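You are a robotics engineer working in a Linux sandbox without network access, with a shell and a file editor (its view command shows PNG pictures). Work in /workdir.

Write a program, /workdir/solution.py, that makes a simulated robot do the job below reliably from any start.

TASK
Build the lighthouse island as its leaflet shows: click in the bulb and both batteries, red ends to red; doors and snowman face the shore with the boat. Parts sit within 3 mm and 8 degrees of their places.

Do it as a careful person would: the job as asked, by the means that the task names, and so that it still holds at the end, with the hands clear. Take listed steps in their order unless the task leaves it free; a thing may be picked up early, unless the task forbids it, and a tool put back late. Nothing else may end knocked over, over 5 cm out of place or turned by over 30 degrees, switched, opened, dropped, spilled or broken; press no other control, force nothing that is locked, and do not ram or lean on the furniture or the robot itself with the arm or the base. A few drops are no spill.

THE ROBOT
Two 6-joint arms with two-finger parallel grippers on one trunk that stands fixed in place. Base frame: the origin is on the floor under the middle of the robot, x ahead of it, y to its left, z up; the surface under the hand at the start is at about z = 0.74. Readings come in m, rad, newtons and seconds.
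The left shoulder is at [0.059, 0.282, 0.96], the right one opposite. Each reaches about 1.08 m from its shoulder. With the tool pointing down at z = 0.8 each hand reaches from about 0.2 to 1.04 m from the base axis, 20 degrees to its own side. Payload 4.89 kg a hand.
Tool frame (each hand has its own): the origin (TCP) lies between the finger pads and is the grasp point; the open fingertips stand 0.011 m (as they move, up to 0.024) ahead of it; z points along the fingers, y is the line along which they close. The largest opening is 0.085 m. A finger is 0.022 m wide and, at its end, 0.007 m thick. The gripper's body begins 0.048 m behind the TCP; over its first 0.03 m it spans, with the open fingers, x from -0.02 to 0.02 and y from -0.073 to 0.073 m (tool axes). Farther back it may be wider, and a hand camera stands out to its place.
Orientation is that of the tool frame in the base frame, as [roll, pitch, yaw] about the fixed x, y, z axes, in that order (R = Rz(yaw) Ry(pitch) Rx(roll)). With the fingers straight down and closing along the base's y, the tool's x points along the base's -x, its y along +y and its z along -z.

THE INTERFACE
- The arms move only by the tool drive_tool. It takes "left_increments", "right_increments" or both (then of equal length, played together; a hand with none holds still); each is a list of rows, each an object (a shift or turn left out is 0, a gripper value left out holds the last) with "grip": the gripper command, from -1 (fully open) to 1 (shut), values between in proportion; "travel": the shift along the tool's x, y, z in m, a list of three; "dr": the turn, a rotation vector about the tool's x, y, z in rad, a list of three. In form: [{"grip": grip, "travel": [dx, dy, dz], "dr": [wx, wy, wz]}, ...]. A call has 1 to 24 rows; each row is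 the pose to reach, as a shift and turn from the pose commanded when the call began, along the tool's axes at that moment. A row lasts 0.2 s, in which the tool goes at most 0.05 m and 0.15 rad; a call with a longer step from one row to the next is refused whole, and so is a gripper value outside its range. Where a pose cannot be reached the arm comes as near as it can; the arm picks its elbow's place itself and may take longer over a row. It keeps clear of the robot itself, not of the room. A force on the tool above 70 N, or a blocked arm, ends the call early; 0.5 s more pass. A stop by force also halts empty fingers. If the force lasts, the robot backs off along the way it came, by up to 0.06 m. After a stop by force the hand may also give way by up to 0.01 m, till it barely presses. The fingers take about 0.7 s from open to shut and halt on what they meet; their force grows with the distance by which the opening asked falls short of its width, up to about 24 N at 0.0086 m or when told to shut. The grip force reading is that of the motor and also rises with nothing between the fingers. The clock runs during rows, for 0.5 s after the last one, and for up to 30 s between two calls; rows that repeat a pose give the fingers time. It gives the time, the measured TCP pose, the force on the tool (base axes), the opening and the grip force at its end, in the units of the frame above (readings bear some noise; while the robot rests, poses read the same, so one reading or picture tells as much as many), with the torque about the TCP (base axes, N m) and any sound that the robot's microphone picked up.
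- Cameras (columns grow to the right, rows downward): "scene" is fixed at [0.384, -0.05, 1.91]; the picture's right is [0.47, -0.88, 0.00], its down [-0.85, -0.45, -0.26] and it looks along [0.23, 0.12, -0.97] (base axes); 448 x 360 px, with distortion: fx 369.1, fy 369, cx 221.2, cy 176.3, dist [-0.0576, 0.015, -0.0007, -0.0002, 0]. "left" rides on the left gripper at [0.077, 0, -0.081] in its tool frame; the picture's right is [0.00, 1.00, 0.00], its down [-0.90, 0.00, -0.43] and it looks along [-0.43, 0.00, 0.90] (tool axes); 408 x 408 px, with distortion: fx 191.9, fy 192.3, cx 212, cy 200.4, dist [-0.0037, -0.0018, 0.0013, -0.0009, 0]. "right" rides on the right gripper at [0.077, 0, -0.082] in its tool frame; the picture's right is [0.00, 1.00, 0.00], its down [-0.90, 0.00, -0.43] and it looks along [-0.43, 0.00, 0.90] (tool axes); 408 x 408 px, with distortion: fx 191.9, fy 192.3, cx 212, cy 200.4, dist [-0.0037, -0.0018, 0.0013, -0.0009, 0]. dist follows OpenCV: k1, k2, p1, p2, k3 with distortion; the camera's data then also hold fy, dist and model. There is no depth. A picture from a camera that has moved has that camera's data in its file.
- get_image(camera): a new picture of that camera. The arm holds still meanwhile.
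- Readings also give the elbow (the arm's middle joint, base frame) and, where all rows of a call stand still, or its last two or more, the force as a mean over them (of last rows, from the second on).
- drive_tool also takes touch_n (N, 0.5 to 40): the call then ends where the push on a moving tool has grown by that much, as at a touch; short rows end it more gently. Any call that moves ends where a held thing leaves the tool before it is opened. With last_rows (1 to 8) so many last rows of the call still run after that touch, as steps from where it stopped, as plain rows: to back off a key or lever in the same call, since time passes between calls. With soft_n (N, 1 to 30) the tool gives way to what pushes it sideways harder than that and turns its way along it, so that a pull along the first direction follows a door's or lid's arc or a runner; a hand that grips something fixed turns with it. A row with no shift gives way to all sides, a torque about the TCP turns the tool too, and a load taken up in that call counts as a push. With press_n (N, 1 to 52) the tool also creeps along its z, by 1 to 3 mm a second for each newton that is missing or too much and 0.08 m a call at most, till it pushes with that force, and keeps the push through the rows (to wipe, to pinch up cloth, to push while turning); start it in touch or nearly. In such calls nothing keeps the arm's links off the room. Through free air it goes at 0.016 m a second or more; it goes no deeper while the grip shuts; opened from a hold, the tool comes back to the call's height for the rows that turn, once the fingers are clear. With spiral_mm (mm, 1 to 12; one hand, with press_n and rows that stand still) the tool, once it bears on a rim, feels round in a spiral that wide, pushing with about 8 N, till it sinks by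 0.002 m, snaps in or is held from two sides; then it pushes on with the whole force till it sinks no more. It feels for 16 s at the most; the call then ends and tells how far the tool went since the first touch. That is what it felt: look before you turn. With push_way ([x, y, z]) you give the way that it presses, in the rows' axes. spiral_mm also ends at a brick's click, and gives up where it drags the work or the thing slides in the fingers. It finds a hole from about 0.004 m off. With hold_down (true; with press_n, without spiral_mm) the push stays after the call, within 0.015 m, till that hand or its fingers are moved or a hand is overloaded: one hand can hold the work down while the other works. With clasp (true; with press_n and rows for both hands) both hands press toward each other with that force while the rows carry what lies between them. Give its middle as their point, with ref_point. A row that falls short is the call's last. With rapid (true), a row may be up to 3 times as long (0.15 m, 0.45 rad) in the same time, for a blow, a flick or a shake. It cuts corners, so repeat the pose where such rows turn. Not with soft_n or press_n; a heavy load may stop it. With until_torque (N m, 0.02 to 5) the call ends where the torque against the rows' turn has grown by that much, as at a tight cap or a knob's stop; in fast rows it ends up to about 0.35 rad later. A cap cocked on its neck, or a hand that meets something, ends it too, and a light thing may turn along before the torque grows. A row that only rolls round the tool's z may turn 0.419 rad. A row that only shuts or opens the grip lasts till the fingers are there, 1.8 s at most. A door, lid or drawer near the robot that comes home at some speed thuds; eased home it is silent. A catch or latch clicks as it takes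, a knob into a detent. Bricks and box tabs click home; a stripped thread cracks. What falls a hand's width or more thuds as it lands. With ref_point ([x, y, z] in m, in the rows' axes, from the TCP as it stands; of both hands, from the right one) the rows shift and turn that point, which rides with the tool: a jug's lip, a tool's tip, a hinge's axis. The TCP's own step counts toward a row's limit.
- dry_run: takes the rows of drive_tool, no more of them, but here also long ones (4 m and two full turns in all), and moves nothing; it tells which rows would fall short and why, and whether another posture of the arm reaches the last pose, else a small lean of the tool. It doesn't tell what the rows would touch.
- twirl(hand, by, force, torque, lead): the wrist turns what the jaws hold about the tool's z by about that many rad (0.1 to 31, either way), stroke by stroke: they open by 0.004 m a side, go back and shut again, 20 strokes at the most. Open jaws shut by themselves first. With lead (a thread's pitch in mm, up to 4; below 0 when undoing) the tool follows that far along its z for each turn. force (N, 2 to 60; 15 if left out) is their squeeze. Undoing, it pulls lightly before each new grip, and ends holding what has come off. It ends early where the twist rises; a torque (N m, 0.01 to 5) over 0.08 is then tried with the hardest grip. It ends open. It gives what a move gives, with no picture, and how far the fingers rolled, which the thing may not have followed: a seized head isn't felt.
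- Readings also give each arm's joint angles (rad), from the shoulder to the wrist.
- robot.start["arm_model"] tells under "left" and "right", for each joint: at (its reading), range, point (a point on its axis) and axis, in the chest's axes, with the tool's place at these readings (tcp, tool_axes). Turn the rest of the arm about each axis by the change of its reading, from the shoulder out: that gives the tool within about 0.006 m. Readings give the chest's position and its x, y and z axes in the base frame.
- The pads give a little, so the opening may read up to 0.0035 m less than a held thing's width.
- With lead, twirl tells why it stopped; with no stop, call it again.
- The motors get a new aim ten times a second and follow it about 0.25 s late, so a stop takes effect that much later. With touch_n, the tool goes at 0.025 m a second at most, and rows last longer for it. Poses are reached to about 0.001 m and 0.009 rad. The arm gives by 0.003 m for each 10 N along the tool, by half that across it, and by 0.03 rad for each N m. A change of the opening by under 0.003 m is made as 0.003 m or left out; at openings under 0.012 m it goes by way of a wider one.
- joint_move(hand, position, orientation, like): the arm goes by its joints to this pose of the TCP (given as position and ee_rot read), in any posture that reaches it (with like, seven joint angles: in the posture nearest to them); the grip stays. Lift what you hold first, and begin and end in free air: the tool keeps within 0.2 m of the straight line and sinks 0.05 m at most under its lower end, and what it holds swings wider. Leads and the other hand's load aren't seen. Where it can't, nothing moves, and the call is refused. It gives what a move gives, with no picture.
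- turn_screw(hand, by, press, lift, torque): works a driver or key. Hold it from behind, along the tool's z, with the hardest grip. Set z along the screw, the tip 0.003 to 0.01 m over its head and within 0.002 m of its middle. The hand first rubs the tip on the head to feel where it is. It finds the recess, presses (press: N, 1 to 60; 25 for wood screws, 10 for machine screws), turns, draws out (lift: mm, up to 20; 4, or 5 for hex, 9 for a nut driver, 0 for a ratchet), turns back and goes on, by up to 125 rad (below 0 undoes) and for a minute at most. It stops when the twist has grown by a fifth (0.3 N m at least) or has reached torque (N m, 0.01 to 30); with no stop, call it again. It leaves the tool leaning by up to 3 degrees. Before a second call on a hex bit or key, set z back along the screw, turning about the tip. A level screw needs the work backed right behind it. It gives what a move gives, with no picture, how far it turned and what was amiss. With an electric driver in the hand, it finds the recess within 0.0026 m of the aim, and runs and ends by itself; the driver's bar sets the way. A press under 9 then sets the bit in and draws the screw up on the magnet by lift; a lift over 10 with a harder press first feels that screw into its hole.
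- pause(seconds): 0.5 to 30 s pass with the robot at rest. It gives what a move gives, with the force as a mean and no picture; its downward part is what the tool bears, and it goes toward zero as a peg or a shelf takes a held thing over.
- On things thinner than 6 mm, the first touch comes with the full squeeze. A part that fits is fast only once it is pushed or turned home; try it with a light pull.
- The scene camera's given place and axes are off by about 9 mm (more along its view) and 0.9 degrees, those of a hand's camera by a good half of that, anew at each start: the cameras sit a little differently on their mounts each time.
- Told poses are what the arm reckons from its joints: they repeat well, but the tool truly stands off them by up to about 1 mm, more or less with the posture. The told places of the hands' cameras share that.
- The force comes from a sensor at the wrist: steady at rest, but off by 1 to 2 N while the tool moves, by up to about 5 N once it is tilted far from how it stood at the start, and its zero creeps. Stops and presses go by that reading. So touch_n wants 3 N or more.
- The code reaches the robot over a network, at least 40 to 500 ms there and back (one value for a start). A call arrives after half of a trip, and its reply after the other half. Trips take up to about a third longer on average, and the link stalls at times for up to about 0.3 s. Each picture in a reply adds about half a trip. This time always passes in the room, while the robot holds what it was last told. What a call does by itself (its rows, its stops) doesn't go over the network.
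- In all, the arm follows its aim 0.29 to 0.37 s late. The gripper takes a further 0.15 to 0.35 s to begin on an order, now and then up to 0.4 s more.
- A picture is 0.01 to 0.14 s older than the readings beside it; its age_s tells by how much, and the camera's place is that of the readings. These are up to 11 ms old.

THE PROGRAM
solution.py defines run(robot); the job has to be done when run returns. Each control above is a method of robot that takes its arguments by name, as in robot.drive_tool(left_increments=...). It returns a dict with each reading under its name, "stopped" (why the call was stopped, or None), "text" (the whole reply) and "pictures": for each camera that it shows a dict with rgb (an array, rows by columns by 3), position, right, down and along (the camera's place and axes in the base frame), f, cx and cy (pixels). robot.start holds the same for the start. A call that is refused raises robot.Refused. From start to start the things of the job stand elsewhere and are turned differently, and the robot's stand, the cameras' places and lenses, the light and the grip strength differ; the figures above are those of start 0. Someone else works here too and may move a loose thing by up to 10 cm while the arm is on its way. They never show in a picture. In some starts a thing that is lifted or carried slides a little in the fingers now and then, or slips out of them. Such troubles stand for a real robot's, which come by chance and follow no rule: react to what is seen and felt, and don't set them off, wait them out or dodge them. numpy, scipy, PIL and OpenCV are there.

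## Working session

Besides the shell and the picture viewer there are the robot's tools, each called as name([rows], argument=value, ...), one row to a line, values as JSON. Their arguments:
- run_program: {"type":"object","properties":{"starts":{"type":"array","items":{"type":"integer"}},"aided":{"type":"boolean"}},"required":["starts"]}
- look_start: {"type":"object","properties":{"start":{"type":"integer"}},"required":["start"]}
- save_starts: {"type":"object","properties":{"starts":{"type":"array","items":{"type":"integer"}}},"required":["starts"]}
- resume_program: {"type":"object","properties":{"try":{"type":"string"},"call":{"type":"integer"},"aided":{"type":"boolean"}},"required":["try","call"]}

Start 0 reads:
clock: 0.0
left_position: [0.6266, 0.2827, 1.0068]
left_ee_rot: [3.142, -0.002, 3.142]
left_ft_force: [0.0, 0.0, 0.0]
left_ft_torque: [0.0, 0.0, 0.0]
left_width: 0.0853
left_finger_force: 0.0
left_joint angles: [0.005, 0.229, 0.0, 1.667, 1.894, 1.571, 0.007]
left_elbow: [0.1559, 0.4119, 1.3739]
right_position: [0.6243, -0.1747, 1.0452]
right_ee_rot: [3.141, 0.0, 3.142]
right_ft_force: [0.0, 0.0, 0.0]
right_ft_torque: [0.0, 0.0, 0.0]
right_width: 0.0853
right_finger_force: 0.0
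right_joint angles: [0.19, 0.279, 0.0, 1.501, 1.778, 1.571, 0.192]
right_elbow: [0.1739, -0.3913, 1.3691]
chest position: [-0.0001, 0.0001, 0.96]
chest axes: [[1.0, 0.0, 0.0], [0.0, 1.0, 0.0], [0.0, 0.0, 1.0]]
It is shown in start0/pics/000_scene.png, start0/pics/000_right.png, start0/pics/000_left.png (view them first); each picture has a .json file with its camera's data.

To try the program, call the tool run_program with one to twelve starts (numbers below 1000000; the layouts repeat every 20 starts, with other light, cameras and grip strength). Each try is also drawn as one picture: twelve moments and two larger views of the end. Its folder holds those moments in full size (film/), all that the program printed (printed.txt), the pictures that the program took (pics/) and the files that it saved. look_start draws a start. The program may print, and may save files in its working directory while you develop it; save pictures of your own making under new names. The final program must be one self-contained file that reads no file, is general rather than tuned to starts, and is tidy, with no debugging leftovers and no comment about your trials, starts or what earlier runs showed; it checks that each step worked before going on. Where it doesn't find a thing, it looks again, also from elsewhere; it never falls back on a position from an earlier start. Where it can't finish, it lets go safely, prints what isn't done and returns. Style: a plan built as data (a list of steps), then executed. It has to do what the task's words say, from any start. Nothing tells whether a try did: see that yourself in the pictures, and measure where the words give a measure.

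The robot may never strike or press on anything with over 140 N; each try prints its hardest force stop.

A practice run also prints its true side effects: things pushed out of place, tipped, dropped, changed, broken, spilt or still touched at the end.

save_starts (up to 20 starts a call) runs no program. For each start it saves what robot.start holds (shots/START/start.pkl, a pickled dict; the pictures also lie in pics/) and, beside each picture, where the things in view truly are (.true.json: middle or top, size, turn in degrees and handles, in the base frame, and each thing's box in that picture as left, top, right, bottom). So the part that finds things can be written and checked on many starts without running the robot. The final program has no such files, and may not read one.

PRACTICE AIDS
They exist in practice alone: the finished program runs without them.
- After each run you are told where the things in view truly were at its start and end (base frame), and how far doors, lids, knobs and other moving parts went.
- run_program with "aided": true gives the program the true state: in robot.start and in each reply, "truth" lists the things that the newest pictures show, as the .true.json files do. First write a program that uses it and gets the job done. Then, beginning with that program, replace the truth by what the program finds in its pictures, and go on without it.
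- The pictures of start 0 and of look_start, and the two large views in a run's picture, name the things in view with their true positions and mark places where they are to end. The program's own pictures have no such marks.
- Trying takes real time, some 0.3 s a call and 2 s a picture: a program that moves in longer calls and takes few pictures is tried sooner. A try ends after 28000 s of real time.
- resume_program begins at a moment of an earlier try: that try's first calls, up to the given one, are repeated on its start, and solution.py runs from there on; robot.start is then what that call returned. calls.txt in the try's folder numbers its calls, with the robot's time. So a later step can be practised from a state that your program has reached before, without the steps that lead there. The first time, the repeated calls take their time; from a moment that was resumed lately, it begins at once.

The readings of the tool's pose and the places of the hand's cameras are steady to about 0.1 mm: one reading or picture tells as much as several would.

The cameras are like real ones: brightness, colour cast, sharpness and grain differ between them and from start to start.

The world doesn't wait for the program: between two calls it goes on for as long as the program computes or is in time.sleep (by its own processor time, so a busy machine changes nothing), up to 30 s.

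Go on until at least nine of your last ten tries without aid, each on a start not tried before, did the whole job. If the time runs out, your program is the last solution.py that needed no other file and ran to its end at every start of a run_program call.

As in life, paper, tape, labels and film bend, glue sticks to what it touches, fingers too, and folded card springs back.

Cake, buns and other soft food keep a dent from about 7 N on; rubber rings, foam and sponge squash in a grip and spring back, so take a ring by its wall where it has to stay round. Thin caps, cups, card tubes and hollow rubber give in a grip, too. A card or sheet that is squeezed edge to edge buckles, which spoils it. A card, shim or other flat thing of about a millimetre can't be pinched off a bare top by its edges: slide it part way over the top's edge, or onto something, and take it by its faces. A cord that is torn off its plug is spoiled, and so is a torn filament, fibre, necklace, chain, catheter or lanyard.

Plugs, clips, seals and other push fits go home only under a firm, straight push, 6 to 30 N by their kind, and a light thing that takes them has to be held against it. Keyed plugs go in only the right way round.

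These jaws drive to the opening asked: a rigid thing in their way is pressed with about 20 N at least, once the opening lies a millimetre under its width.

```bash
cd /workdir; ls -laR . | head -50; cat start0/pics/*.json; nproc; free -g
```

```text
.:
total 16
drwxr-xr-x  4 agent agent 4096 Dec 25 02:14 .
drwxr-xr-x 22 root  root  4096 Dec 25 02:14 ..
drwxr-xr-x  2 agent agent 4096 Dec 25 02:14 pics
drwxr-xr-x  3 agent agent 4096 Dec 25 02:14 start0

./pics:
total 8
drwxr-xr-x 2 agent agent 4096 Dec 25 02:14 .
drwxr-xr-x 4 agent agent 4096 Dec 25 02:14 ..

./start0:
total 12
drwxr-xr-x 3 agent agent 4096 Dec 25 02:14 .
drwxr-xr-x 4 agent agent 4096 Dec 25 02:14 ..
drwxr-xr-x 2 agent agent 4096 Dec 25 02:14 pics

./start0/pics:
total 704
drwxr-xr-x 2 agent agent   4096 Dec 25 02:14 .
drwxr-xr-x 3 agent agent   4096 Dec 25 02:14 ..
-rw-r--r-- 1 agent agent    275 Jan  1  1970 000_left.json
-rw-r--r-- 1 agent agent 216156 Jan  1  1970 000_left.png
-rw-r--r-- 1 agent agent    277 Jan  1  1970 000_right.json
-rw-r--r-- 1 agent agent 232940 Jan  1  1970 000_right.png
-rw-r--r-- 1 agent agent    273 Jan  1  1970 000_scene.json
-rw-r--r-- 1 agent agent 247541 Jan  1  1970 000_scene.png
{"position": [0.5494, 0.2824, 1.0882], "right": [-0.0001, 1.0, -0.0003], "down": [0.9037, 0.0002, 0.428], "along": [0.428, -0.0002, -0.9037], "f": 191.9, "cx": 212.0, "cy": 200.4, "fy": 192.3, "dist": [-0.0037, -0.0018, 0.0013, -0.0009, 0], "model": "radial", "age_s": 0.048}{"position": [0.5474, -0.1749, 1.1261], "right": [0.0009, 1.0, 0.0002], "down": [0.9035, -0.0009, 0.4286], "along": [0.4286, -0.0002, -0.9035], "f": 191.9, "cx": 212.0, "cy": 200.4, "fy": 192.3, "dist": [-0.0037, -0.0018, 0.0013, -0.0009, 0], "model": "radial", "age_s": 0.043}{"position": [0.384, -0.05, 1.91], "right": [0.4685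, -0.8834, 0.0], "down": [-0.8537, -0.4528, -0.2572], "along": [0.2272, 0.1205, -0.9664], "f": 369.1, "cx": 221.2, "cy": 176.3, "fy": 369.0, "dist": [-0.0576, 0.015, -0.0007, -0.0002, 0], "model": "radial", "age_s": 0.058}2
               total        used        free      shared  buff/cache   available
Mem:               3           0           3           0           0           3
Swap:              0           0           0
```

View /workdir/start0/pics/000_scene.png

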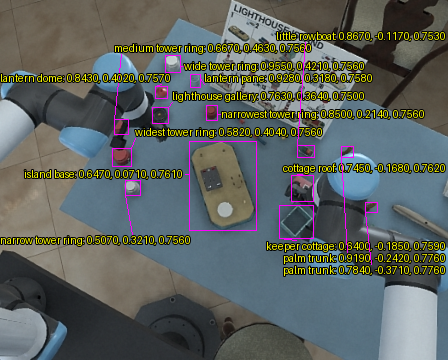

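View /workdir/start0/pics/000_right.png

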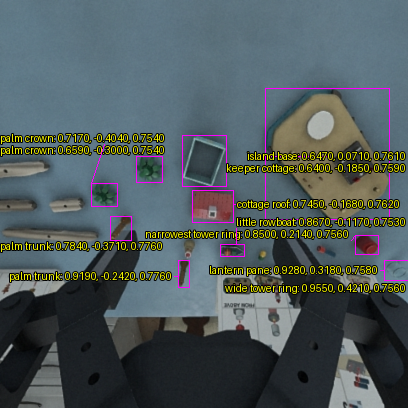

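View /workdir/start0/pics/000_left.png

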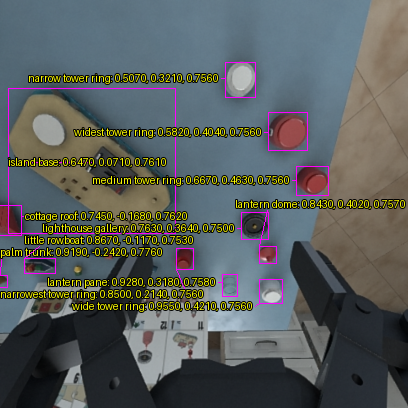

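save_starts(starts=[0,1,2,3,4,5,6,7,8,9,10,11,12,13,14,15,16,17,18,19])

```text
shots/0: start.pkl, pics/000_scene.true.json, pics/000_right.true.json, pics/000_left.true.json
shots/1: start.pkl, pics/000_scene.true.json, pics/000_right.true.json, pics/000_left.true.json
shots/2: start.pkl, pics/000_scene.true.json, pics/000_right.true.json, pics/000_left.true.json
shots/3: start.pkl, pics/000_scene.true.json, pics/000_right.true.json, pics/000_left.true.json
shots/4: start.pkl, pics/000_scene.true.json, pics/000_right.true.json, pics/000_left.true.json
shots/5: start.pkl, pics/000_scene.true.json, pics/000_right.true.json, pics/000_left.true.json
shots/6: start.pkl, pics/000_scene.true.json, pics/000_right.true.json, pics/000_left.true.json
shots/7: start.pkl, pics/000_scene.true.json, pics/000_right.true.json, pics/000_left.true.json
shots/8: start.pkl, pics/000_scene.true.json, pics/000_right.true.json, pics/000_left.true.json
shots/9: start.pkl, pics/000_scene.true.json, pics/000_right.true.json, pics/000_left.true.json
shots/10: start.pkl, pics/000_scene.true.json, pics/000_right.true.json, pics/000_left.true.json
shots/11: start.pkl, pics/000_scene.true.json, pics/000_right.true.json, pics/000_left.true.json
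shots/12: start.pkl, pics/000_scene.true.json, pics/000_right.true.json, pics/000_left.true.json
shots/13: start.pkl, pics/000_scene.true.json, pics/000_right.true.json, pics/000_left.true.json
shots/14: start.pkl, pics/000_scene.true.json, pics/000_right.true.json, pics/000_left.true.json
shots/15: start.pkl, pics/000_scene.true.json, pics/000_right.true.json, pics/000_left.true.json
shots/16: start.pkl, pics/000_scene.true.json, pics/000_right.true.json, pics/000_left.true.json
shots/17: start.pkl, pics/000_scene.true.json, pics/000_right.true.json, pics/000_left.true.json
shots/18: start.pkl, pics/000_scene.true.json, pics/000_right.true.json, pics/000_left.true.json
shots/19: start.pkl, pics/000_scene.true.json, pics/000_right.true.json, pics/000_left.true.json
```

look_start(start=0)

```text
clock: 0.0
left_position: [0.6266, 0.2827, 1.0068]
left_ee_rot: [3.142, -0.002, 3.142]
left_ft_force: [0.0, 0.0, 0.0]
left_ft_torque: [0.0, 0.0, 0.0]
left_width: 0.0853
left_finger_force: 0.0
left_joint angles: [0.005, 0.229, 0.0, 1.667, 1.894, 1.571, 0.007]
left_elbow: [0.1559, 0.4119, 1.3739]
right_position: [0.6243, -0.1747, 1.0452]
right_ee_rot: [3.141, 0.0, 3.142]
right_ft_force: [0.0, 0.0, 0.0]
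right_ft_torque: [0.0, 0.0, 0.0]
right_width: 0.0853
right_finger_force: 0.0
right_joint angles: [0.19, 0.279, 0.0, 1.501, 1.778, 1.571, 0.192]
right_elbow: [0.1739, -0.3913, 1.3691]
chest position: [-0.0001, 0.0001, 0.96]
chest axes: [[1.0, 0.0, 0.0], [0.0, 1.0, 0.0], [0.0, 0.0, 1.0]]
pictures: runs/002_start0/pics/000_scene.png, runs/002_start0/pics/000_right.png, runs/002_start0/pics/000_left.png
```

```bash
cd /workdir; ls -R shots/0 runs; cat shots/0/pics/000_scene.true.json; echo; python3 -c "
import pickle
d=pickle.load(open('shots/0/start.pkl','rb'))
for k,v in d.items():
    if k!='pictures': print(k, repr(v)[:3000])
print({k:{a:(b if a!='rgb' else b.shape) for a,b in v.items()} for k,v in d['pictures'].items()})
"; python3 -V; pip list 2>/dev/null; which gcc g++ cc clang
```

```text
runs:
002_start0

runs/002_start0:
pics

runs/002_start0/pics:
000_left.json
000_left.png
000_right.json
000_right.png
000_scene.json
000_scene.png

shots/0:
pics
start.pkl

shots/0/pics:
000_left.json
000_left.png
000_left.true.json
000_right.json
000_right.png
000_right.true.json
000_scene.json
000_scene.png
000_scene.true.json
{"time_s": 0.0, "things": [{"name": "island base", "centre": [0.647, 0.071, 0.761], "size": [0.28, 0.15, 0.042], "yaw": 45.0, "tilt": 0, "foot_top_z": [0.74, 0.782], "box": [189, 141, 256, 230]}, {"name": "widest tower ring", "centre": [0.582, 0.404, 0.756], "size": [0.058, 0.057, 0.033], "yaw": 0.0, "tilt": 0, "foot_top_z": [0.74, 0.773], "box": [112, 148, 131, 166]}, {"name": "wide tower ring", "centre": [0.955, 0.421, 0.756], "size": [0.054, 0.052, 0.033], "yaw": -16.0, "tilt": 0, "foot_top_z": [0.74, 0.773], "box": [165, 55, 180, 72]}, {"name": "medium tower ring", "centre": [0.667, 0.463, 0.756], "size": [0.049, 0.048, 0.033], "yaw": -157.0, "tilt":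 0, "foot_top_z": [0.74, 0.773], "box": [114, 119, 128, 134]}, {"name": "narrow tower ring", "centre": [0.507, 0.321, 0.756], "size": [0.045, 0.043, 0.033], "yaw": -52.0, "tilt": 0, "foot_top_z": [0.74, 0.773], "box": [125, 180, 140, 195]}, {"name": "narrowest tower ring", "centre": [0.85, 0.214, 0.756], "size": [0.04, 0.039, 0.033], "yaw": 121.0, "tilt": 0, "foot_top_z": [0.74, 0.773], "box": [206, 105, 217, 120]}, {"name": "lighthouse gallery", "centre": [0.763, 0.364, 0.75], "size": [0.054, 0.054, 0.021], "yaw": 132.0, "tilt": 0, "foot_top_z": [0.74, 0.761], "box": [152, 107, 168, 123]}, {"name": "lantern pane", "centre": [0.928, 0.318, 0.758], "size": [0.034, 0.034, 0.036], "yaw": -45.0, "tilt": 0, "foot_top_z": [0.74, 0.776], "box": [190, 74, 200, 87]}, {"name": "lantern dome", "centre": [0.843, 0.402, 0.757], "size": [0.04, 0.04, 0.034], "yaw": 102.0, "tilt": 0, "foot_top_z": [0.74, 0.774], "box": [155, 86, 167, 98]}, {"name": "keeper cottage", "centre": [0.64, -0.185, 0.759], "size": [0.078, 0.06, 0.038], "yaw": 161.0, "tilt": 0, "foot_top_z": [0.74, 0.778], "box": [279, 205, 313, 238]}, {"name": "cottage roof", "centre": [0.745, -0.168, 0.762], "size": [0.086, 0.068, 0.044], "yaw": -97.0, "tilt": 0, "foot_top_z": [0.74, 0.784], "box": [291, 175, 313, 201]}, {"name": "palm trunk", "centre": [0.919, -0.242, 0.776], "size": [0.022, 0.022, 0.073], "yaw": 135.0, "tilt": 0, "foot_top_z": [0.74, 0.813], "box": [341, 146, 353, 157]}, {"name": "palm crown", "centre": [0.659, -0.3, 0.754], "size": [0.053, 0.055, 0.029], "yaw": -154.0, "tilt": 0, "foot_top_z": [0.74, 0.769]}, {"name": "palm trunk", "centre": [0.784, -0.371, 0.776], "size": [0.022, 0.022, 0.073], "yaw": 171.0, "tilt": 0, "foot_top_z": [0.74, 0.813], "box": [365, 202, 377, 212]}, {"name": "palm crown", "centre":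 [0.717, -0.404, 0.754], "size": [0.053, 0.055, 0.029], "yaw": 94.0, "tilt": 0, "foot_top_z": [0.74, 0.769]}, {"name": "little rowboat", "centre": [0.867, -0.117, 0.753], "size": [0.059, 0.026, 0.026], "yaw": 84.0, "tilt": 0, "foot_top_z": [0.74, 0.766], "box": [297, 145, 314, 157]}]}
stopped None
text 'clock: 0.0\nleft_position: [0.6266, 0.2827, 1.0068]\nleft_ee_rot: [3.142, -0.002, 3.142]\nleft_ft_force: [0.0, 0.0, 0.0]\nleft_ft_torque: [0.0, 0.0, 0.0]\nleft_width: 0.0853\nleft_finger_force: 0.0\nleft_joint angles: [0.005, 0.229, 0.0, 1.667, 1.894, 1.571, 0.007]\nleft_elbow: [0.1559, 0.4119, 1.3739]\nright_position: [0.6243, -0.1747, 1.0452]\nright_ee_rot: [3.141, 0.0, 3.142]\nright_ft_force: [0.0, 0.0, 0.0]\nright_ft_torque: [0.0, 0.0, 0.0]\nright_width: 0.0853\nright_finger_force: 0.0\nright_joint angles: [0.19, 0.279, 0.0, 1.501, 1.778, 1.571, 0.192]\nright_elbow: [0.1739, -0.3913, 1.3691]\nchest position: [-0.0001, 0.0001, 0.96]\nchest axes: [[1.0, 0.0, 0.0], [0.0, 1.0, 0.0], [0.0, 0.0, 1.0]]'
clock 0.0
left_position [0.6266, 0.2827, 1.0068]
left_ee_rot [3.142, -0.002, 3.142]
left_ft_force [0.0, 0.0, 0.0]
left_ft_torque [0.0, 0.0, 0.0]
left_width 0.0853
left_finger_force 0.0
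left_joint angles [0.005, 0.229, 0.0, 1.667, 1.894, 1.571, 0.007]
left_elbow [0.1559, 0.4119, 1.3739]
right_position [0.6243, -0.1747, 1.0452]
right_ee_rot [3.141, 0.0, 3.142]
right_ft_force [0.0, 0.0, 0.0]
right_ft_torque [0.0, 0.0, 0.0]
right_width 0.0853
right_finger_force 0.0
right_joint angles [0.19, 0.279, 0.0, 1.501, 1.778, 1.571, 0.192]
right_elbow [0.1739, -0.3913, 1.3691]
chest position [-0.0001, 0.0001, 0.96]
chest axes [[1.0, 0.0, 0.0], [0.0, 1.0, 0.0], [0.0, 0.0, 1.0]]
arm_model {'left': {'at': [0.00541, 0.22846, 0.0, 1.66696, 1.89438, 1.57027, 0.00611], 'range': [[-2.96706, 2.96706], [-1.65806, 1.95477], [0.0, 0.0], [0.03491, 2.86234], [-1.15192, 4.76475], [-2.96706, 2.96706], [-3.05433, 3.05433]], 'point': [[0.06, 0.42, 0.0], [0.0592, 0.282, 0.0], [0.0592, 0.282, 0.0], [0.1562, 0.4125, 0.414], [0.5277, 0.4104, 0.2889], [0.527, 0.2834, 0.2889], [0.6269, 0.2828, 0.1888]], 'axis': [[0.0, 0.0, -1.0], [0.0055, 1.0, 0.0], [0.0, 0.0, 0.0], [0.0055, 1.0, 0.0], [-0.0055, -1.0, 0.0], [1.0, -0.0055, -0.0011], [0.0011, 0.0005, 1.0]], 'slides': [False, False, False, False, False, False, False], 'tcp': [0.6268, 0.2828, 0.0468], 'tool_axes': [[-1.0, -0.0007, 0.0011], [-0.0007, 1.0, -0.0005], [-0.0011, -0.0005, -1.0]]}, 'right': {'at': [0.19076, 0.27925, 0.0, 1.50046, 1.77919, 1.57097, 0.19129], 'range': [[-2.96706, 2.96706], [-1.65806, 1.95477], [0.0, 0.0], [0.03491, 2.86234], [-1.15192, 4.76475], [-2.96706, 2.96706], [-3.05433, 3.05433]], 'point': [[0.06, -0.42, 0.0], [0.0338, -0.2845, 0.0], [0.0338, -0.2845, 0.0], [0.1737, -0.3909, 0.4085], [0.5502, -0.3182, 0.3273], [0.5261, -0.1935, 0.3273], [0.6243, -0.1745, 0.2272]], 'axis': [[0.0, 0.0, 1.0], [-0.1897, 0.9819, 0.0], [0.0, 0.0, 0.0], [-0.1897, 0.9819, 0.0], [0.1897, -0.9819, 0.0], [-0.9819, -0.1897, 0.0004], [-0.0004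, -0.0002, -1.0]], 'slides': [False, False, False, False, False, False, False], 'tcp': [0.6242, -0.1746, 0.0852], 'tool_axes': [[-1.0, 0.0005, 0.0004], [0.0005, 1.0, -0.0002], [-0.0004, -0.0002, -1.0]]}}
{'scene': {'position': array([ 0.384, -0.05 ,  1.91 ]), 'right': array([ 0.4685, -0.8834,  0.    ]), 'down': array([-0.8537, -0.4528, -0.2572]), 'along': array([ 0.2272,  0.1205, -0.9664]), 'f': 369.1, 'cx': 221.2, 'cy': 176.3, 'fy': 369.0, 'dist': array([-0.0576,  0.015 , -0.0007, -0.0002,  0.    ]), 'model': 'radial', 'age_s': 0.058, 'rgb': (360, 448, 3)}, 'right': {'position': array([ 0.5474, -0.1749,  1.1261]), 'right': array([9.e-04, 1.e+00, 2.e-04]), 'down': array([ 9.035e-01, -9.000e-04,  4.286e-01]), 'along': array([ 4.286e-01, -2.000e-04, -9.035e-01]), 'f': 191.9, 'cx': 212.0, 'cy': 200.4, 'fy': 192.3, 'dist': array([-0.0037, -0.0018,  0.0013, -0.0009,  0.    ]), 'model': 'radial', 'age_s': 0.043, 'rgb': (408, 408, 3)}, 'left': {'position': array([0.5494, 0.2824, 1.0882]), 'right': array([-1.e-04,  1.e+00, -3.e-04]), 'down': array([9.037e-01, 2.000e-04, 4.280e-01]), 'along': array([ 4.280e-01, -2.000e-04, -9.037e-01]), 'f': 191.9, 'cx': 212.0, 'cy': 200.4, 'fy': 192.3, 'dist': array([-0.0037, -0.0018,  0.0013, -0.0009,  0.    ]), 'model': 'radial', 'age_s': 0.048, 'rgb': (408, 408, 3)}}
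Python 3.13.15which: no gcc in (/usr/local/sbin:/usr/local/bin:/usr/sbin:/usr/bin:/sbin:/bin)
which: no g++ in (/usr/local/sbin:/usr/local/bin:/usr/sbin:/usr/bin:/sbin:/bin)
which: no cc in (/usr/local/sbin:/usr/local/bin:/usr/sbin:/usr/bin:/sbin:/bin)
which: no clang in (/usr/local/sbin:/usr/local/bin:/usr/sbin:/usr/bin:/sbin:/bin)
```

```bash
cd /workdir; python3 -c "
import numpy, scipy, cv2, PIL
print(numpy.__version__, scipy.__version__, cv2.__version__, PIL.__version__)
import pkgutil
print([m.name for m in pkgutil.iter_modules() if 'site-packages' in str(m.module_finder)])
"
mkdir -p v
python3 -c "
import cv2, numpy as np
im=cv2.imread('shots/0/pics/000_scene.png')
cv2.imwrite('v/a.png', cv2.resize(im,None,fx=3,fy=3,interpolation=cv2.INTER_CUBIC))
ims=[cv2.imread(f'shots/{i}/pics/000_scene.png') for i in range(1,13)]
cv2.imwrite('v/b.png', np.vstack([np.hstack(ims[r*4:r*4+4]) for r in range(3)]))
"
```

```text
2.3.5 1.16.1 4.12.0 12.3.0
['OpenGL', 'PIL', 'absl', 'etils', 'fsspec', 'glfw', 'importlib_resources', 'mujoco', 'numpy', 'scipy', 'typing_extensions', 'zipp']
```

View /workdir/v/a.png

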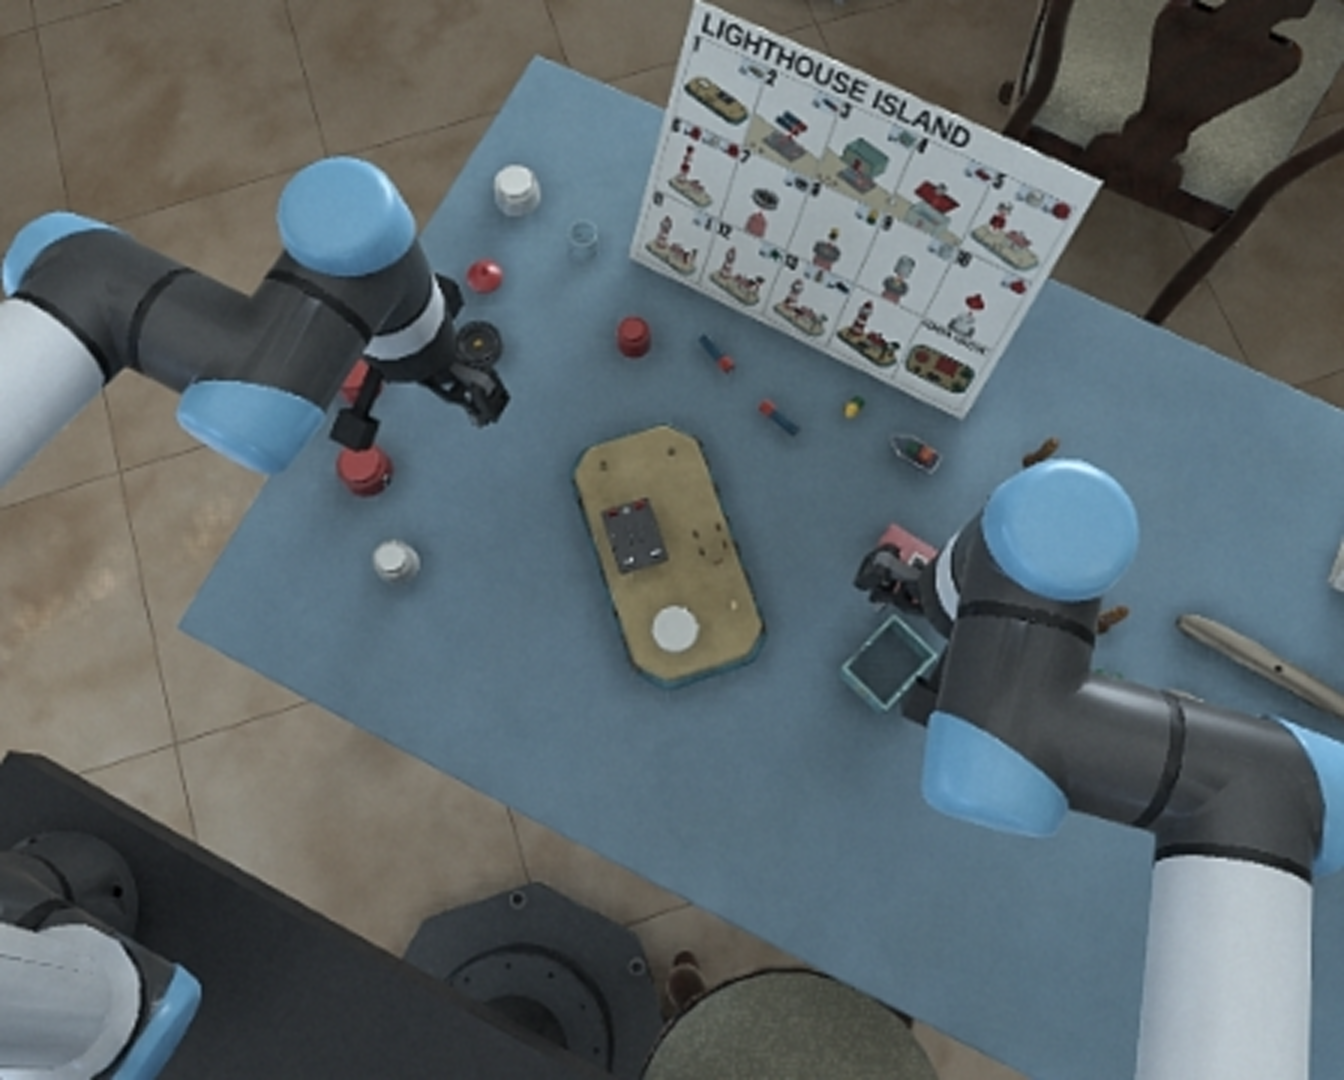

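View /workdir/v/b.png

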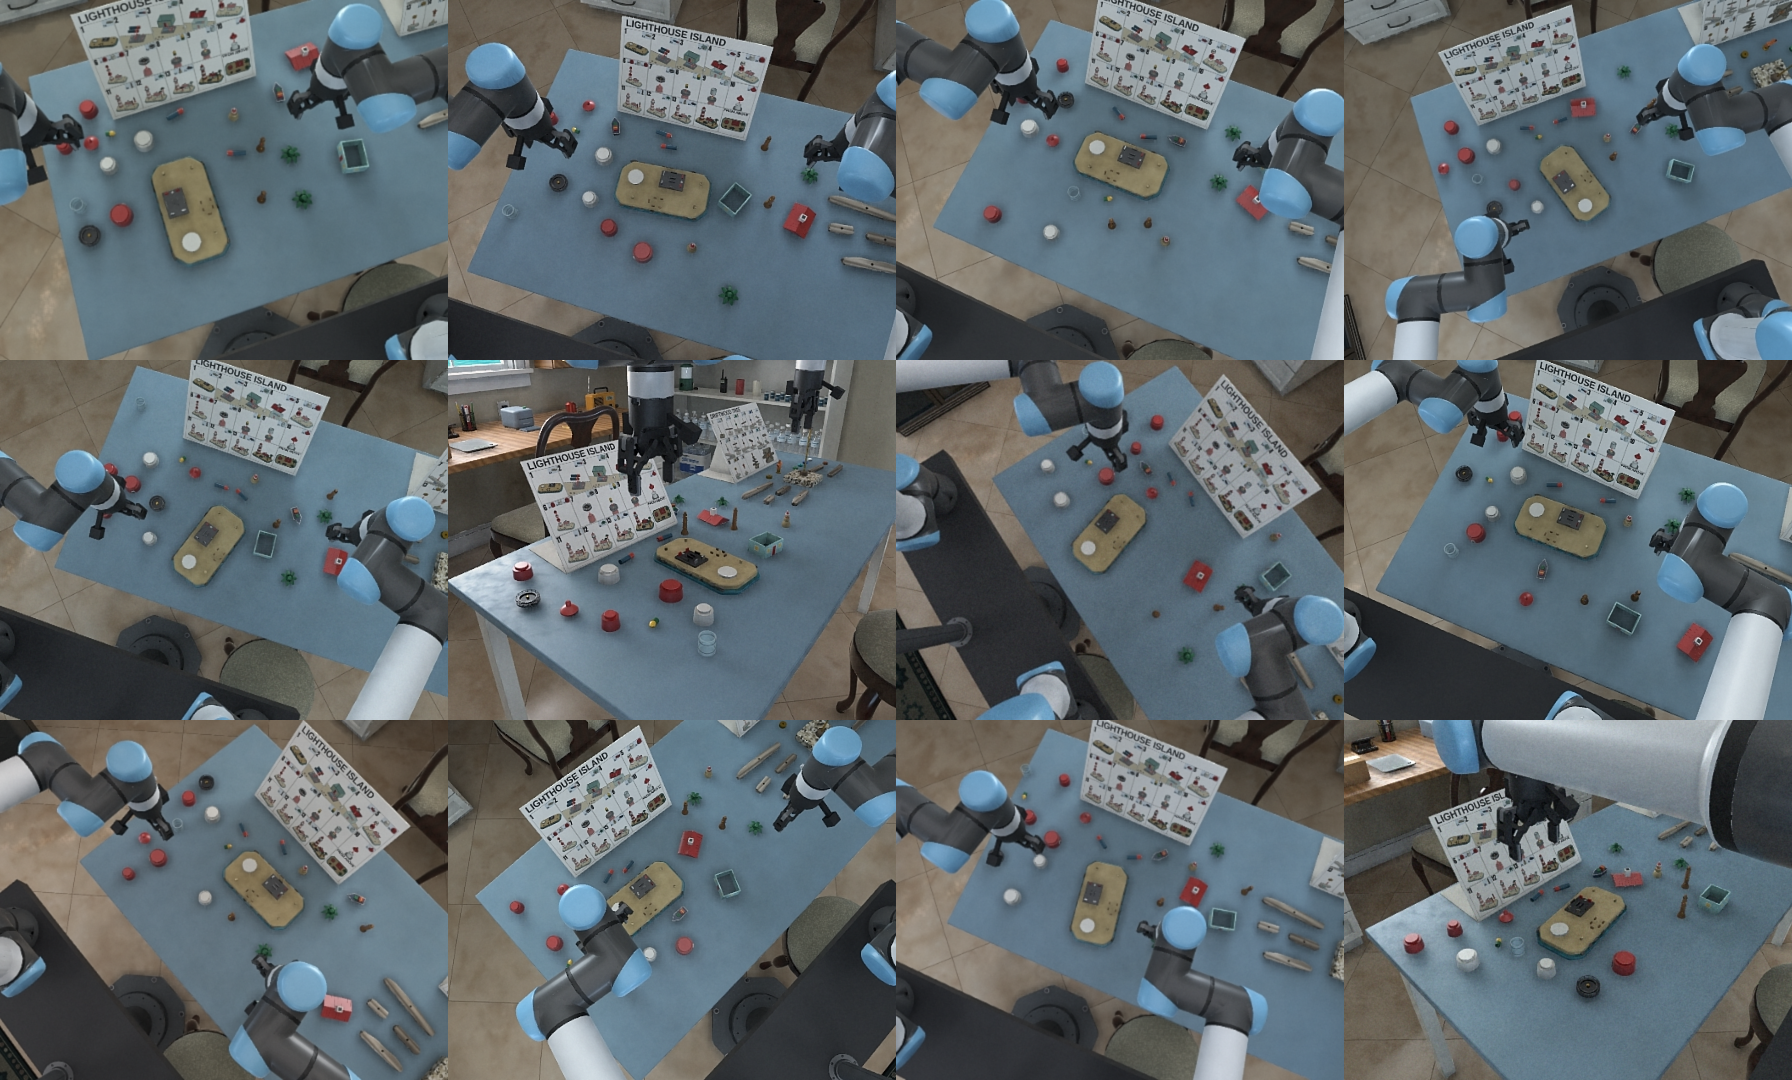

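```bash
cd /workdir; cat > tr.py <<'E'
import json,glob,pickle,numpy as np
def truth(s):
    out=[]
    for c in ('scene','left','right'):
        for t in json.load(open(f'shots/{s}/pics/000_{c}.true.json'))['things']:
            if not any(o['name']==t['name'] and o['centre']==t['centre'] for o in out): out.append(t)
    return out
if __name__=='__main__':
    import collections
    D=collections.defaultdict(list)
    for s in range(20):
        T=truth(s)
        d=pickle.load(open(f'shots/{s}/start.pkl','rb'))
        b=[t for t in T if t['name']=='island base'][0]
        print(s,len(T),b['centre'],b['yaw'],b['foot_top_z'],d['left_position'],d['right_position'],d['chest position'],np.round(d['pictures']['scene']['position'],2), d['pictures']['left']['f'])
        for t in T: D[t['name']].append(t)
    for n,l in D.items():
        c=np.array([t['centre'] for t in l])
        print(n,len(l),c.min(0),c.max(0),set(tuple(t['size']) for t in l),set(t['tilt'] for t in l), set(k for t in l for k in t)-{'name','centre','size','yaw','tilt','foot_top_z','box'})
E
python3 tr.py
```

```text
0 16 [0.647, 0.071, 0.761] 45.0 [0.74, 0.782] [0.6266, 0.2827, 1.0068] [0.6243, -0.1747, 1.0452] [-0.0001, 0.0001, 0.96] [ 0.38 -0.05  1.91] 191.9
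1 16 [0.522, 0.067, 0.761] 0.0 [0.74, 0.782] [0.623, 0.2794, 1.0903] [0.5944, -0.2606, 0.9864] [-0.0001, 0.0001, 0.96] [0.27 0.07 1.81] 191.9
2 16 [0.617, -0.066, 0.761] -86.0 [0.74, 0.782] [0.5367, 0.1626, 1.0725] [0.6527, -0.4363, 1.0754] [-0.0, -0.0001, 0.96] [ 0.26 -0.19  1.81] 191.9
3 16 [0.675, 0.01, 0.761] -90.0 [0.74, 0.782] [0.6098, 0.2012, 1.0836] [0.6688, -0.3247, 1.0524] [-0.0, 0.0001, 0.9599] [ 0.29 -0.16  1.87] 191.9
4 16 [0.624, -0.064, 0.761] 16.0 [0.74, 0.782] [0.5328, 0.1741, 0.988] [0.6756, -0.3188, 1.0567] [0.0002, 0.0, 0.9599] [0.49 0.01 1.86] 191.9
5 16 [0.574, -0.126, 0.761] -19.0 [0.74, 0.782] [0.5527, 0.0904, 1.0437] [0.6449, -0.4794, 1.064] [-0.0002, 0.0001, 0.9601] [ 0.42 -0.21  1.91] 191.9
6 16 [0.67, -0.112, 0.761] -5.0 [0.74, 0.782] [0.6359, 0.1293, 1.0467] [0.5887, -0.4516, 1.0597] [0.0001, -0.0, 0.9601] [0.19 0.64 1.28] 191.9
7 16 [0.47, 0.004, 0.761] 16.0 [0.74, 0.782] [0.5473, 0.1212, 1.0562] [0.6063, -0.4031, 1.0341] [-0.0001, -0.0001, 0.9601] [ 0.37 -0.2   1.87] 191.9
8 16 [0.575, -0.04, 0.761] -90.0 [0.74, 0.782] [0.6634, 0.1636, 0.9888] [0.5034, -0.363, 1.0166] [0.0001, -0.0, 0.9599] [ 0.15 -0.23  1.88] 191.9
9 16 [0.733, 0.021, 0.761] -88.0 [0.74, 0.782] [0.5717, 0.312, 1.0175] [0.53, -0.1824, 1.0227] [0.0002, 0.0001, 0.96] [ 0.43 -0.08  1.89] 191.9
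10 16 [0.685, 0.053, 0.761] -94.0 [0.74, 0.782] [0.6149, 0.203, 1.0309] [0.5079, -0.3306, 1.0487] [-0.0001, -0.0, 0.96] [0.42 0.19 1.88] 191.9
11 16 [0.601, -0.045, 0.761] 9.0 [0.74, 0.782] [0.6193, 0.1697, 1.0414] [0.536, -0.2623, 1.0088] [-0.0, 0.0, 0.96] [ 0.43 -0.18  1.9 ] 191.9
12 16 [0.68, 0.023, 0.761] -82.0 [0.74, 0.782] [0.6315, 0.2222, 1.0825] [0.5491, -0.3455, 1.0839] [-0.0, -0.0001, 0.9601] [0.16 0.64 1.44] 191.9
13 16 [0.683, 0.009, 0.761] -92.0 [0.74, 0.782] [0.6354, 0.2986, 1.0624] [0.6905, -0.3308, 1.0469] [0.0001, -0.0001, 0.96] [0.38 0.04 1.89] 191.9
14 16 [0.655, -0.121, 0.761] -8.0 [0.74, 0.782] [0.5756, 0.1796, 1.0676] [0.5393, -0.2918, 0.9968] [0.0, 0.0001, 0.96] [0.41 0.   1.79] 191.9
15 16 [0.603, -0.027, 0.761] -4.0 [0.74, 0.782] [0.6686, 0.2861, 1.0211] [0.5248, -0.198, 1.0236] [-0.0, -0.0, 0.9597] [ 0.26 -0.18  2.15] 191.9
16 16 [0.608, -0.03, 0.761] -16.0 [0.74, 0.782] [0.5325, 0.1754, 1.0721] [0.657, -0.2741, 1.0781] [0.0002, -0.0, 0.9601] [ 0.33 -0.12  1.82] 191.9
17 16 [0.675, 0.01, 0.761] -90.0 [0.74, 0.782] [0.6656, 0.285, 0.9913] [0.5756, -0.2355, 1.0613] [-0.0, 0.0, 0.9601] [ 0.12 -0.14  2.12] 191.9
18 16 [0.682, 0.035, 0.761] -93.0 [0.74, 0.782] [0.5367, 0.1639, 1.0065] [0.5334, -0.1736, 1.0167] [0.0, -0.0002, 0.96] [0.45 0.   1.83] 191.9
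19 16 [0.536, 0.027, 0.761] 22.0 [0.74, 0.782] [0.6308, 0.3001, 0.991] [0.6186, -0.2462, 1.0008] [0.0001, 0.0002, 0.96] [ 0.2  -0.19  2.19] 191.9
island base 20 [ 0.47  -0.126  0.761] [0.733 0.071 0.761] {(0.28, 0.15, 0.042)} {0} set()
widest tower ring 20 [ 0.426 -0.063  0.756] [0.849 0.404 0.756] {(0.058, 0.057, 0.033)} {0} set()
wide tower ring 20 [0.398 0.026 0.756] [0.955 0.433 0.756] {(0.054, 0.052, 0.033)} {0} set()
medium tower ring 20 [0.392 0.05  0.756] [1.004 0.463 0.756] {(0.049, 0.048, 0.033)} {0} set()
narrow tower ring 20 [0.409 0.05  0.756] [0.906 0.398 0.756] {(0.045, 0.043, 0.033)} {0} set()
narrowest tower ring 20 [0.438 0.134 0.756] [0.959 0.388 0.756] {(0.04, 0.039, 0.033)} {0} set()
lighthouse gallery 20 [0.519 0.087 0.75 ] [1.007 0.428 0.75 ] {(0.054, 0.054, 0.021)} {0} set()
lantern pane 20 [0.381 0.101 0.758] [0.986 0.403 0.758] {(0.034, 0.034, 0.036)} {0} set()
lantern dome 20 [ 0.331 -0.032  0.757] [0.891 0.413 0.757] {(0.04, 0.04, 0.034)} {0} set()
keeper cottage 20 [ 0.377 -0.437  0.759] [ 0.853 -0.051  0.759] {(0.078, 0.06, 0.038)} {0} set()
cottage roof 20 [ 0.39  -0.547  0.762] [0.873 0.002 0.762] {(0.086, 0.068, 0.044)} {0} set()
palm trunk 40 [ 0.389 -0.48   0.776] [0.922 0.021 0.776] {(0.022, 0.022, 0.073)} {0} set()
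palm crown 40 [ 0.378 -0.509  0.754] [ 0.997 -0.127  0.754] {(0.053, 0.055, 0.029)} {0} set()
little rowboat 20 [ 0.43  -0.378  0.753] [1.056 0.137 0.753] {(0.059, 0.026, 0.026)} {0} set()
```

View /workdir/runs/002_start0/pics/000_scene.png

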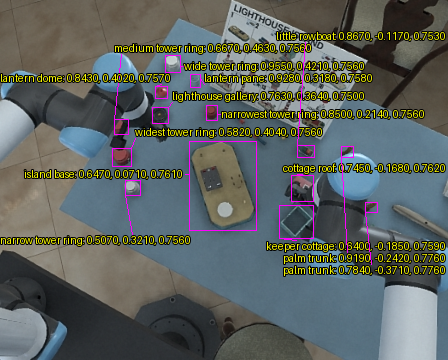

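```bash
cd /workdir; cat > geo.py <<'E'
import numpy as np, pickle
def ray(p,u,v):
    import cv2
    K=np.array([[p['f'],0,p['cx']],[0,p.get('fy',p['f']),p['cy']],[0,0,1]])
    x,y=cv2.undistortPoints(np.array([[[u,v]]],float),K,np.array(p['dist'],float))[0,0]
    return x*np.array(p['right'])+y*np.array(p['down'])+np.array(p['along'])
def onz(p,u,v,z):
    r=ray(p,u,v); o=np.array(p['position']); return o+r*(z-o[2])/r[2]
E
python3 -c "
from geo import *
d=pickle.load(open('shots/0/start.pkl','rb'));p=d['pictures']['scene']
for n,(u,v) in dict(bl=(630,258),br=(965,415),bat1=(716,353),bat2=(778,418),bulb=(854,407),tab1=(180,628),tab2=(537,57)).items(): print(n,onz(p,u/3,v/3,0.745).round(3))
for z in (0.9,0.95,1.0):
  print(onz(p,700/3,0,z).round(3),onz(p,1103/3,182/3,z).round(3))
from tr import truth
for s in range(20):
    T=truth(s)
    print(s, sorted([(round(min(np.hypot(t['centre'][0]-0.06,t['centre'][1]-y) for y in (0.42,-0.42)),2),t['name'][-8:],t['centre'][:2]) for t in T])[-2:])
"

```

```text
bl [0.929 0.283 0.745]
br [ 0.934 -0.142  0.745]
bat1 [0.869 0.14  0.745]
bat2 [0.831 0.042 0.745]
bulb [ 0.883 -0.027  0.745]
tab1 [0.317 0.503 0.745]
tab2 [1.12  0.518 0.745]
[1.17  0.322 0.9  ] [ 1.168 -0.154  0.9  ]
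[1.131 0.303 0.95 ] [ 1.129 -0.149  0.95 ]
[1.092 0.285 1.   ] [ 1.09  -0.144  1.   ]
0 [(np.float64(0.88), 'lm trunk', [0.919, -0.242]), (np.float64(0.9), 'wer ring', [0.955, 0.421])]
1 [(np.float64(0.8), 'age roof', [0.854, -0.376]), (np.float64(0.83), 'wer ring', [0.876, 0.251])]
2 [(np.float64(0.79), 'ern dome', [0.832, 0.245]), (np.float64(0.79), 'lm trunk', [0.84, -0.331])]
3 [(np.float64(0.86), 'lm crown', [0.905, -0.272]), (np.float64(0.87), 'wer ring', [0.924, 0.321])]
4 [(np.float64(0.89), 'lm crown', [0.951, -0.381]), (np.float64(0.92), 'wer ring', [0.967, 0.282])]
5 [(np.float64(0.85), 'ern dome', [0.802, 0.001]), (np.float64(0.94), 'ern pane', [0.986, 0.269])]
6 [(np.float64(0.94), 'lm crown', [0.997, -0.431]), (np.float64(0.97), 'wer ring', [1.004, 0.212])]
7 [(np.float64(0.77), ' cottage', [0.829, -0.42]), (np.float64(0.79), 'wer ring', [0.834, 0.239])]
8 [(np.float64(0.77), 'wer ring', [0.812, 0.266]), (np.float64(0.84), 'wer ring', [0.887, 0.252])]
9 [(np.float64(0.84), 'lm trunk', [0.888, -0.289]), (np.float64(0.9), ' rowboat', [0.937, -0.201])]
10 [(np.float64(0.85), 'ern dome', [0.891, 0.22]), (np.float64(0.89), 'wer ring', [0.952, 0.368])]
11 [(np.float64(0.88), 'ern pane', [0.939, 0.386]), (np.float64(0.92), 'wer ring', [0.959, 0.246])]
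12 [(np.float64(0.85), 'wer ring', [0.901, 0.285]), (np.float64(0.87), 'wer ring', [0.929, 0.388])]
13 [(np.float64(0.85), 'lm trunk', [0.91, -0.405]), (np.float64(0.85), 'wer ring', [0.88, 0.205])]
14 [(np.float64(0.92), 'wer ring', [0.948, 0.169]), (np.float64(1.0), ' rowboat', [1.056, -0.378])]
15 [(np.float64(0.79), 'ern pane', [0.82, 0.208]), (np.float64(0.79), 'lm trunk', [0.788, -0.112])]
16 [(np.float64(0.77), 'age roof', [0.829, -0.337]), (np.float64(0.95), ' gallery', [0.997, 0.27])]
17 [(np.float64(0.84), ' rowboat', [0.821, -0.072]), (np.float64(0.88), 'wer ring', [0.931, 0.289])]
18 [(np.float64(0.91), 'lm crown', [0.963, -0.292]), (np.float64(0.95), ' gallery', [1.007, 0.308])]
19 [(np.float64(0.77), 'ern dome', [0.798, 0.213]), (np.float64(0.85), 'wer ring', [0.906, 0.398])]
```

```bash
cd /workdir; cat > lib.py <<'E'
import numpy as np, pickle, time
from scipy.spatial.transform import Rotation as Rot
DOWN=np.diag([-1.,1.,-1.])
CAMP=np.array([0.077,0,-0.081]); CAMA=np.array([-0.4284,0,0.9036])
def Rz(a): return Rot.from_euler('z',a).as_matrix()
def Ry(a): return Rot.from_euler('y',a).as_matrix()
def Rx(a): return Rot.from_euler('x',a).as_matrix()
def down(yaw=0,pitch=0): return Rz(yaw)@Ry(-pitch)@DOWN
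class Bot:
    def __init__(s,robot):
        s.r=robot; s.last=robot.start; s.cmd={}; s.log=[]
        for h in ('left','right'): s.cmd[h]=s.pose(h)
    def pose(s,h):
        return np.array(s.last[h+'_position']),Rot.from_euler('xyz',s.last[h+'_ee_rot']).as_matrix()
    def rows(s,h,p,R,grip=None,step=0.045,ang=0.14,hold=0):
        p0,R0=s.cmd[h]
        d=R0.T@(np.array(p)-p0); w=Rot.from_matrix(R0.T@R).as_rotvec()
        n=max(1,int(np.ceil(max(np.linalg.norm(d)/step,np.linalg.norm(w)/ang))))
        rows=[dict(travel=(d*k/n).tolist(),dr=(w*k/n).tolist()) for k in range(1,n+1)]
        rows+=[dict(rows[-1]) for _ in range(hold)]
        if grip is not None:
            for r in rows: r['grip']=grip
        return rows
    def move(s,h,p,R=None,grip=None,step=0.045,ang=0.14,hold=0,**kw):
        if R is None: R=s.cmd[h][1]
        while True:
            rows=s.rows(h,p,R,grip,step,ang,hold)
            part=rows[:24]
            s.last=s.r.drive_tool(**{h+'_increments':part},**kw)
            p0,R0=s.cmd[h]
            s.cmd[h]=(p0+R0@part[-1]['travel'],R0@Rot.from_rotvec(part[-1]['dr']).as_matrix())
            if s.last['stopped']:
                s.cmd[h]=s.pose(h); print('stopped',s.last['stopped']); break
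            if np.linalg.norm(s.pose(h)[0]-s.cmd[h][0])>0.01:
                print('short',s.last['text']); s.cmd[h]=s.pose(h); break
            if len(rows)<=24: break
        return s.last
    def look(s,h,target,dist,R,**kw):
        p=np.array(target)-R@(CAMA*dist+CAMP)
        return s.move(h,p,R,**kw)
    def pic(s,h,tag=''):
        r=s.r.get_image(camera=h); s.last=r
        s.log.append(dict(tag=tag,hand=h,pic=r['pictures'][h],pose=s.pose(h) if h!='scene' else None,truth=r.get('truth'),width=r.get(h+'_width')))
        return r['pictures'][h]
    def save(s,n='log.pkl'): pickle.dump(s.log,open(n,'wb'))
E
cat > solution.py <<'E'
import sys; sys.path.insert(0,'/workdir')
from lib import *
def run(robot):
    b=Bot(robot)
    print(robot.start.get('truth'))
    print([a for a in dir(robot) if not a.startswith('_')])
    b.move('right',[0.55,-0.45,1.05])
    print(b.last['text'],b.last.keys(),b.last['pictures'].keys())
    R=down(0,np.radians(34.6))
    up=np.array([0.5,0,0.866])
    for v in (0.21,0.13,0.05):
        for y in ((0.24,0.155,0.07,-0.015,-0.10) if v!=0.13 else (-0.10,-0.015,0.07,0.155,0.24)):
            b.look('left',np.array([0.93,y,0.745])+up*v,0.16,R,hold=1)
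            b.pic('left',f'leaf{v}_{y}')
    print(b.last['text'])
    b.move('left',[0.7,0.07,0.95],R)
    for yaw in (0,1.2,-1.2):
      for t,d in (([0.647,0.071,0.76],0.24),):
        b.look('left',t,d,down(yaw,np.radians(-25)),hold=1); b.pic('left','base')
    b.save()
E
```

```text
(no output)
```

run_program(starts=[0], aided=true)

```text
start 0: the program crashed; ended at 5 s after 3 calls; force stops 0; side effects: none; picture: runs/003_start0/film.png
truly, at the start (base frame, m): island base middle [0.647, 0.071, 0.761], turned 45.0 degrees; widest tower ring middle [0.582, 0.404, 0.756], turned 0.0 degrees; wide tower ring middle [0.955, 0.421, 0.756], turned -16.0 degrees; medium tower ring middle [0.667, 0.463, 0.756], turned -157.0 degrees; narrow tower ring middle [0.507, 0.321, 0.756], turned -52.0 degrees; narrowest tower ring middle [0.85, 0.214, 0.756], turned 121.0 degrees; lighthouse gallery middle [0.763, 0.364, 0.75], turned 132.0 degrees; lantern pane middle [0.928, 0.318, 0.758], turned -45.0 degrees; lantern dome middle [0.843, 0.402, 0.757], turned 102.0 degrees; keeper cottage middle [0.64, -0.185, 0.759], turned 161.0 degrees; cottage roof middle [0.745, -0.168, 0.762], turned -97.0 degrees; palm trunk middle [0.919, -0.242, 0.776], turned 135.0 degrees; palm crown middle [0.659, -0.3, 0.754], turned -154.0 degrees; palm trunk middle [0.784, -0.371, 0.776], turned 171.0 degrees; palm crown middle [0.717, -0.404, 0.754], turned 94.0 degrees; little rowboat middle [0.867, -0.117, 0.753], turned 84.0 degrees
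truly, at the end (base frame, m): island base middle [0.647, 0.071, 0.761], turned 45.0 degrees; widest tower ring middle [0.582, 0.404, 0.756], turned 0.0 degrees; wide tower ring middle [0.955, 0.421, 0.756], turned -16.0 degrees; medium tower ring middle [0.667, 0.463, 0.756], turned -157.0 degrees; narrow tower ring middle [0.507, 0.321, 0.756], turned -52.0 degrees; narrowest tower ring middle [0.85, 0.214, 0.756], turned 121.0 degrees; lighthouse gallery middle [0.763, 0.364, 0.75], turned 132.0 degrees; lantern pane middle [0.928, 0.318, 0.758], turned -45.0 degrees; lantern dome middle [0.843, 0.402, 0.757], turned 102.0 degrees; keeper cottage middle [0.64, -0.185, 0.759], turned 161.0 degrees; cottage roof middle [0.745, -0.168, 0.762], turned -97.0 degrees; palm trunk middle [0.919, -0.242, 0.776], turned 135.0 degrees; palm crown middle [0.659, -0.3, 0.754], turned -154.0 degrees; palm trunk middle [0.784, -0.371, 0.776], turned 171.0 degrees; palm crown middle [0.717, -0.404, 0.754], turned 94.0 degrees; little rowboat middle [0.867, -0.117, 0.753], turned 84.0 degrees
0.769]}, {'name': 'palm trunk', 'centre': [0.784, -0.371, 0.776], 'size': [0.022, 0.022, 0.073], 'yaw': 171.0, 'tilt': 0, 'foot_top_z': [0.74, 0.813]}, {'name': 'palm crown', 'centre': [0.717, -0.404, 0.754], 'size': [0.053, 0.055, 0.029], 'yaw': 94.0, 'tilt': 0, 'foot_top_z': [0.74, 0.769]}, {'name': 'little rowboat', 'centre': [0.867, -0.117, 0.753], 'size': [0.059, 0.026, 0.026], 'yaw': 84.0, 'tilt': 0, 'foot_top_z': [0.74, 0.766]}]
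['Refused', 'start']
clock: 2.2
left_position: [0.6266, 0.2825, 1.0069]
left_ee_rot: [3.142, -0.002, 3.142]
left_ft_force: [0.4, -0.5, -0.2]
left_ft_torque: [0.07, 0.06, 0.01]
left_width: 0.0853
left_finger_force: 0.1
left_joint angles: [0.005, 0.229, 0.0, 1.667, 1.894, 1.571, 0.007]
left_elbow: [0.1559, 0.4119, 1.3739]
right_position: [0.5492, -0.4499, 1.0503]
right_ee_rot: [3.138, 0.002, 3.141]
right_ft_force: [-0.2, 0.2, -0.1]
right_ft_torque: [-0.04, -0.02, 0.01]
right_width: 0.0853
right_finger_force: 0.0
right_joint angles: [-0.339, -0.023, 0.0, 1.831, 1.808, 1.567, -0.339]
right_elbow: [0.053, -0.41, 1.3852]
right joints allow a turn about the tool's z of: [3.316, -2.618]
chest position: [-0.0001, -0.0, 0.96]
chest axes: [[1.0, -0.0001, 0.0], [0.0001, 1.0, 0.0], [0.0, 0.0, 1.0]] dict_keys(['stopped', 'text', 'clock', 'left_position', 'left_ee_rot', 'left_ft_force', 'left_ft_torque', 'left_width', 'left_finger_force', 'left_joint angles', 'left_elbow', 'right_position', 'right_ee_rot', 'right_ft_force', 'right_ft_torque', 'right_width', 'right_finger_force', 'right_joint angles', 'right_elbow', "right joints allow a turn about the tool's z of", 'chest position', 'chest axes', 'truth', 'pictures']) dict_keys([])
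Traceback (most recent call last):
  File "solution.py", line 14, in run
    b.pic('left',f'leaf{v}_{y}')
    ~~~~~^^^^^^^^^^^^^^^^^^^^^^^
  File "/workdir/lib.py", line 43, in pic
    s.log.append(dict(tag=tag,hand=h,pic=r['pictures'][h],pose=s.pose(h) if h!='scene' else None,truth=r.get('truth'),width=r.get(h+'_width')))
                                                               ~~~~~~^^^
  File "/workdir/lib.py", line 14, in pose
    return np.array(s.last[h+'_position']),Rot.from_euler('xyz',s.last[h+'_ee_rot']).as_matrix()
                    ~~~~~~^^^^^^^^^^^^^^^
KeyError: 'left_position'
```

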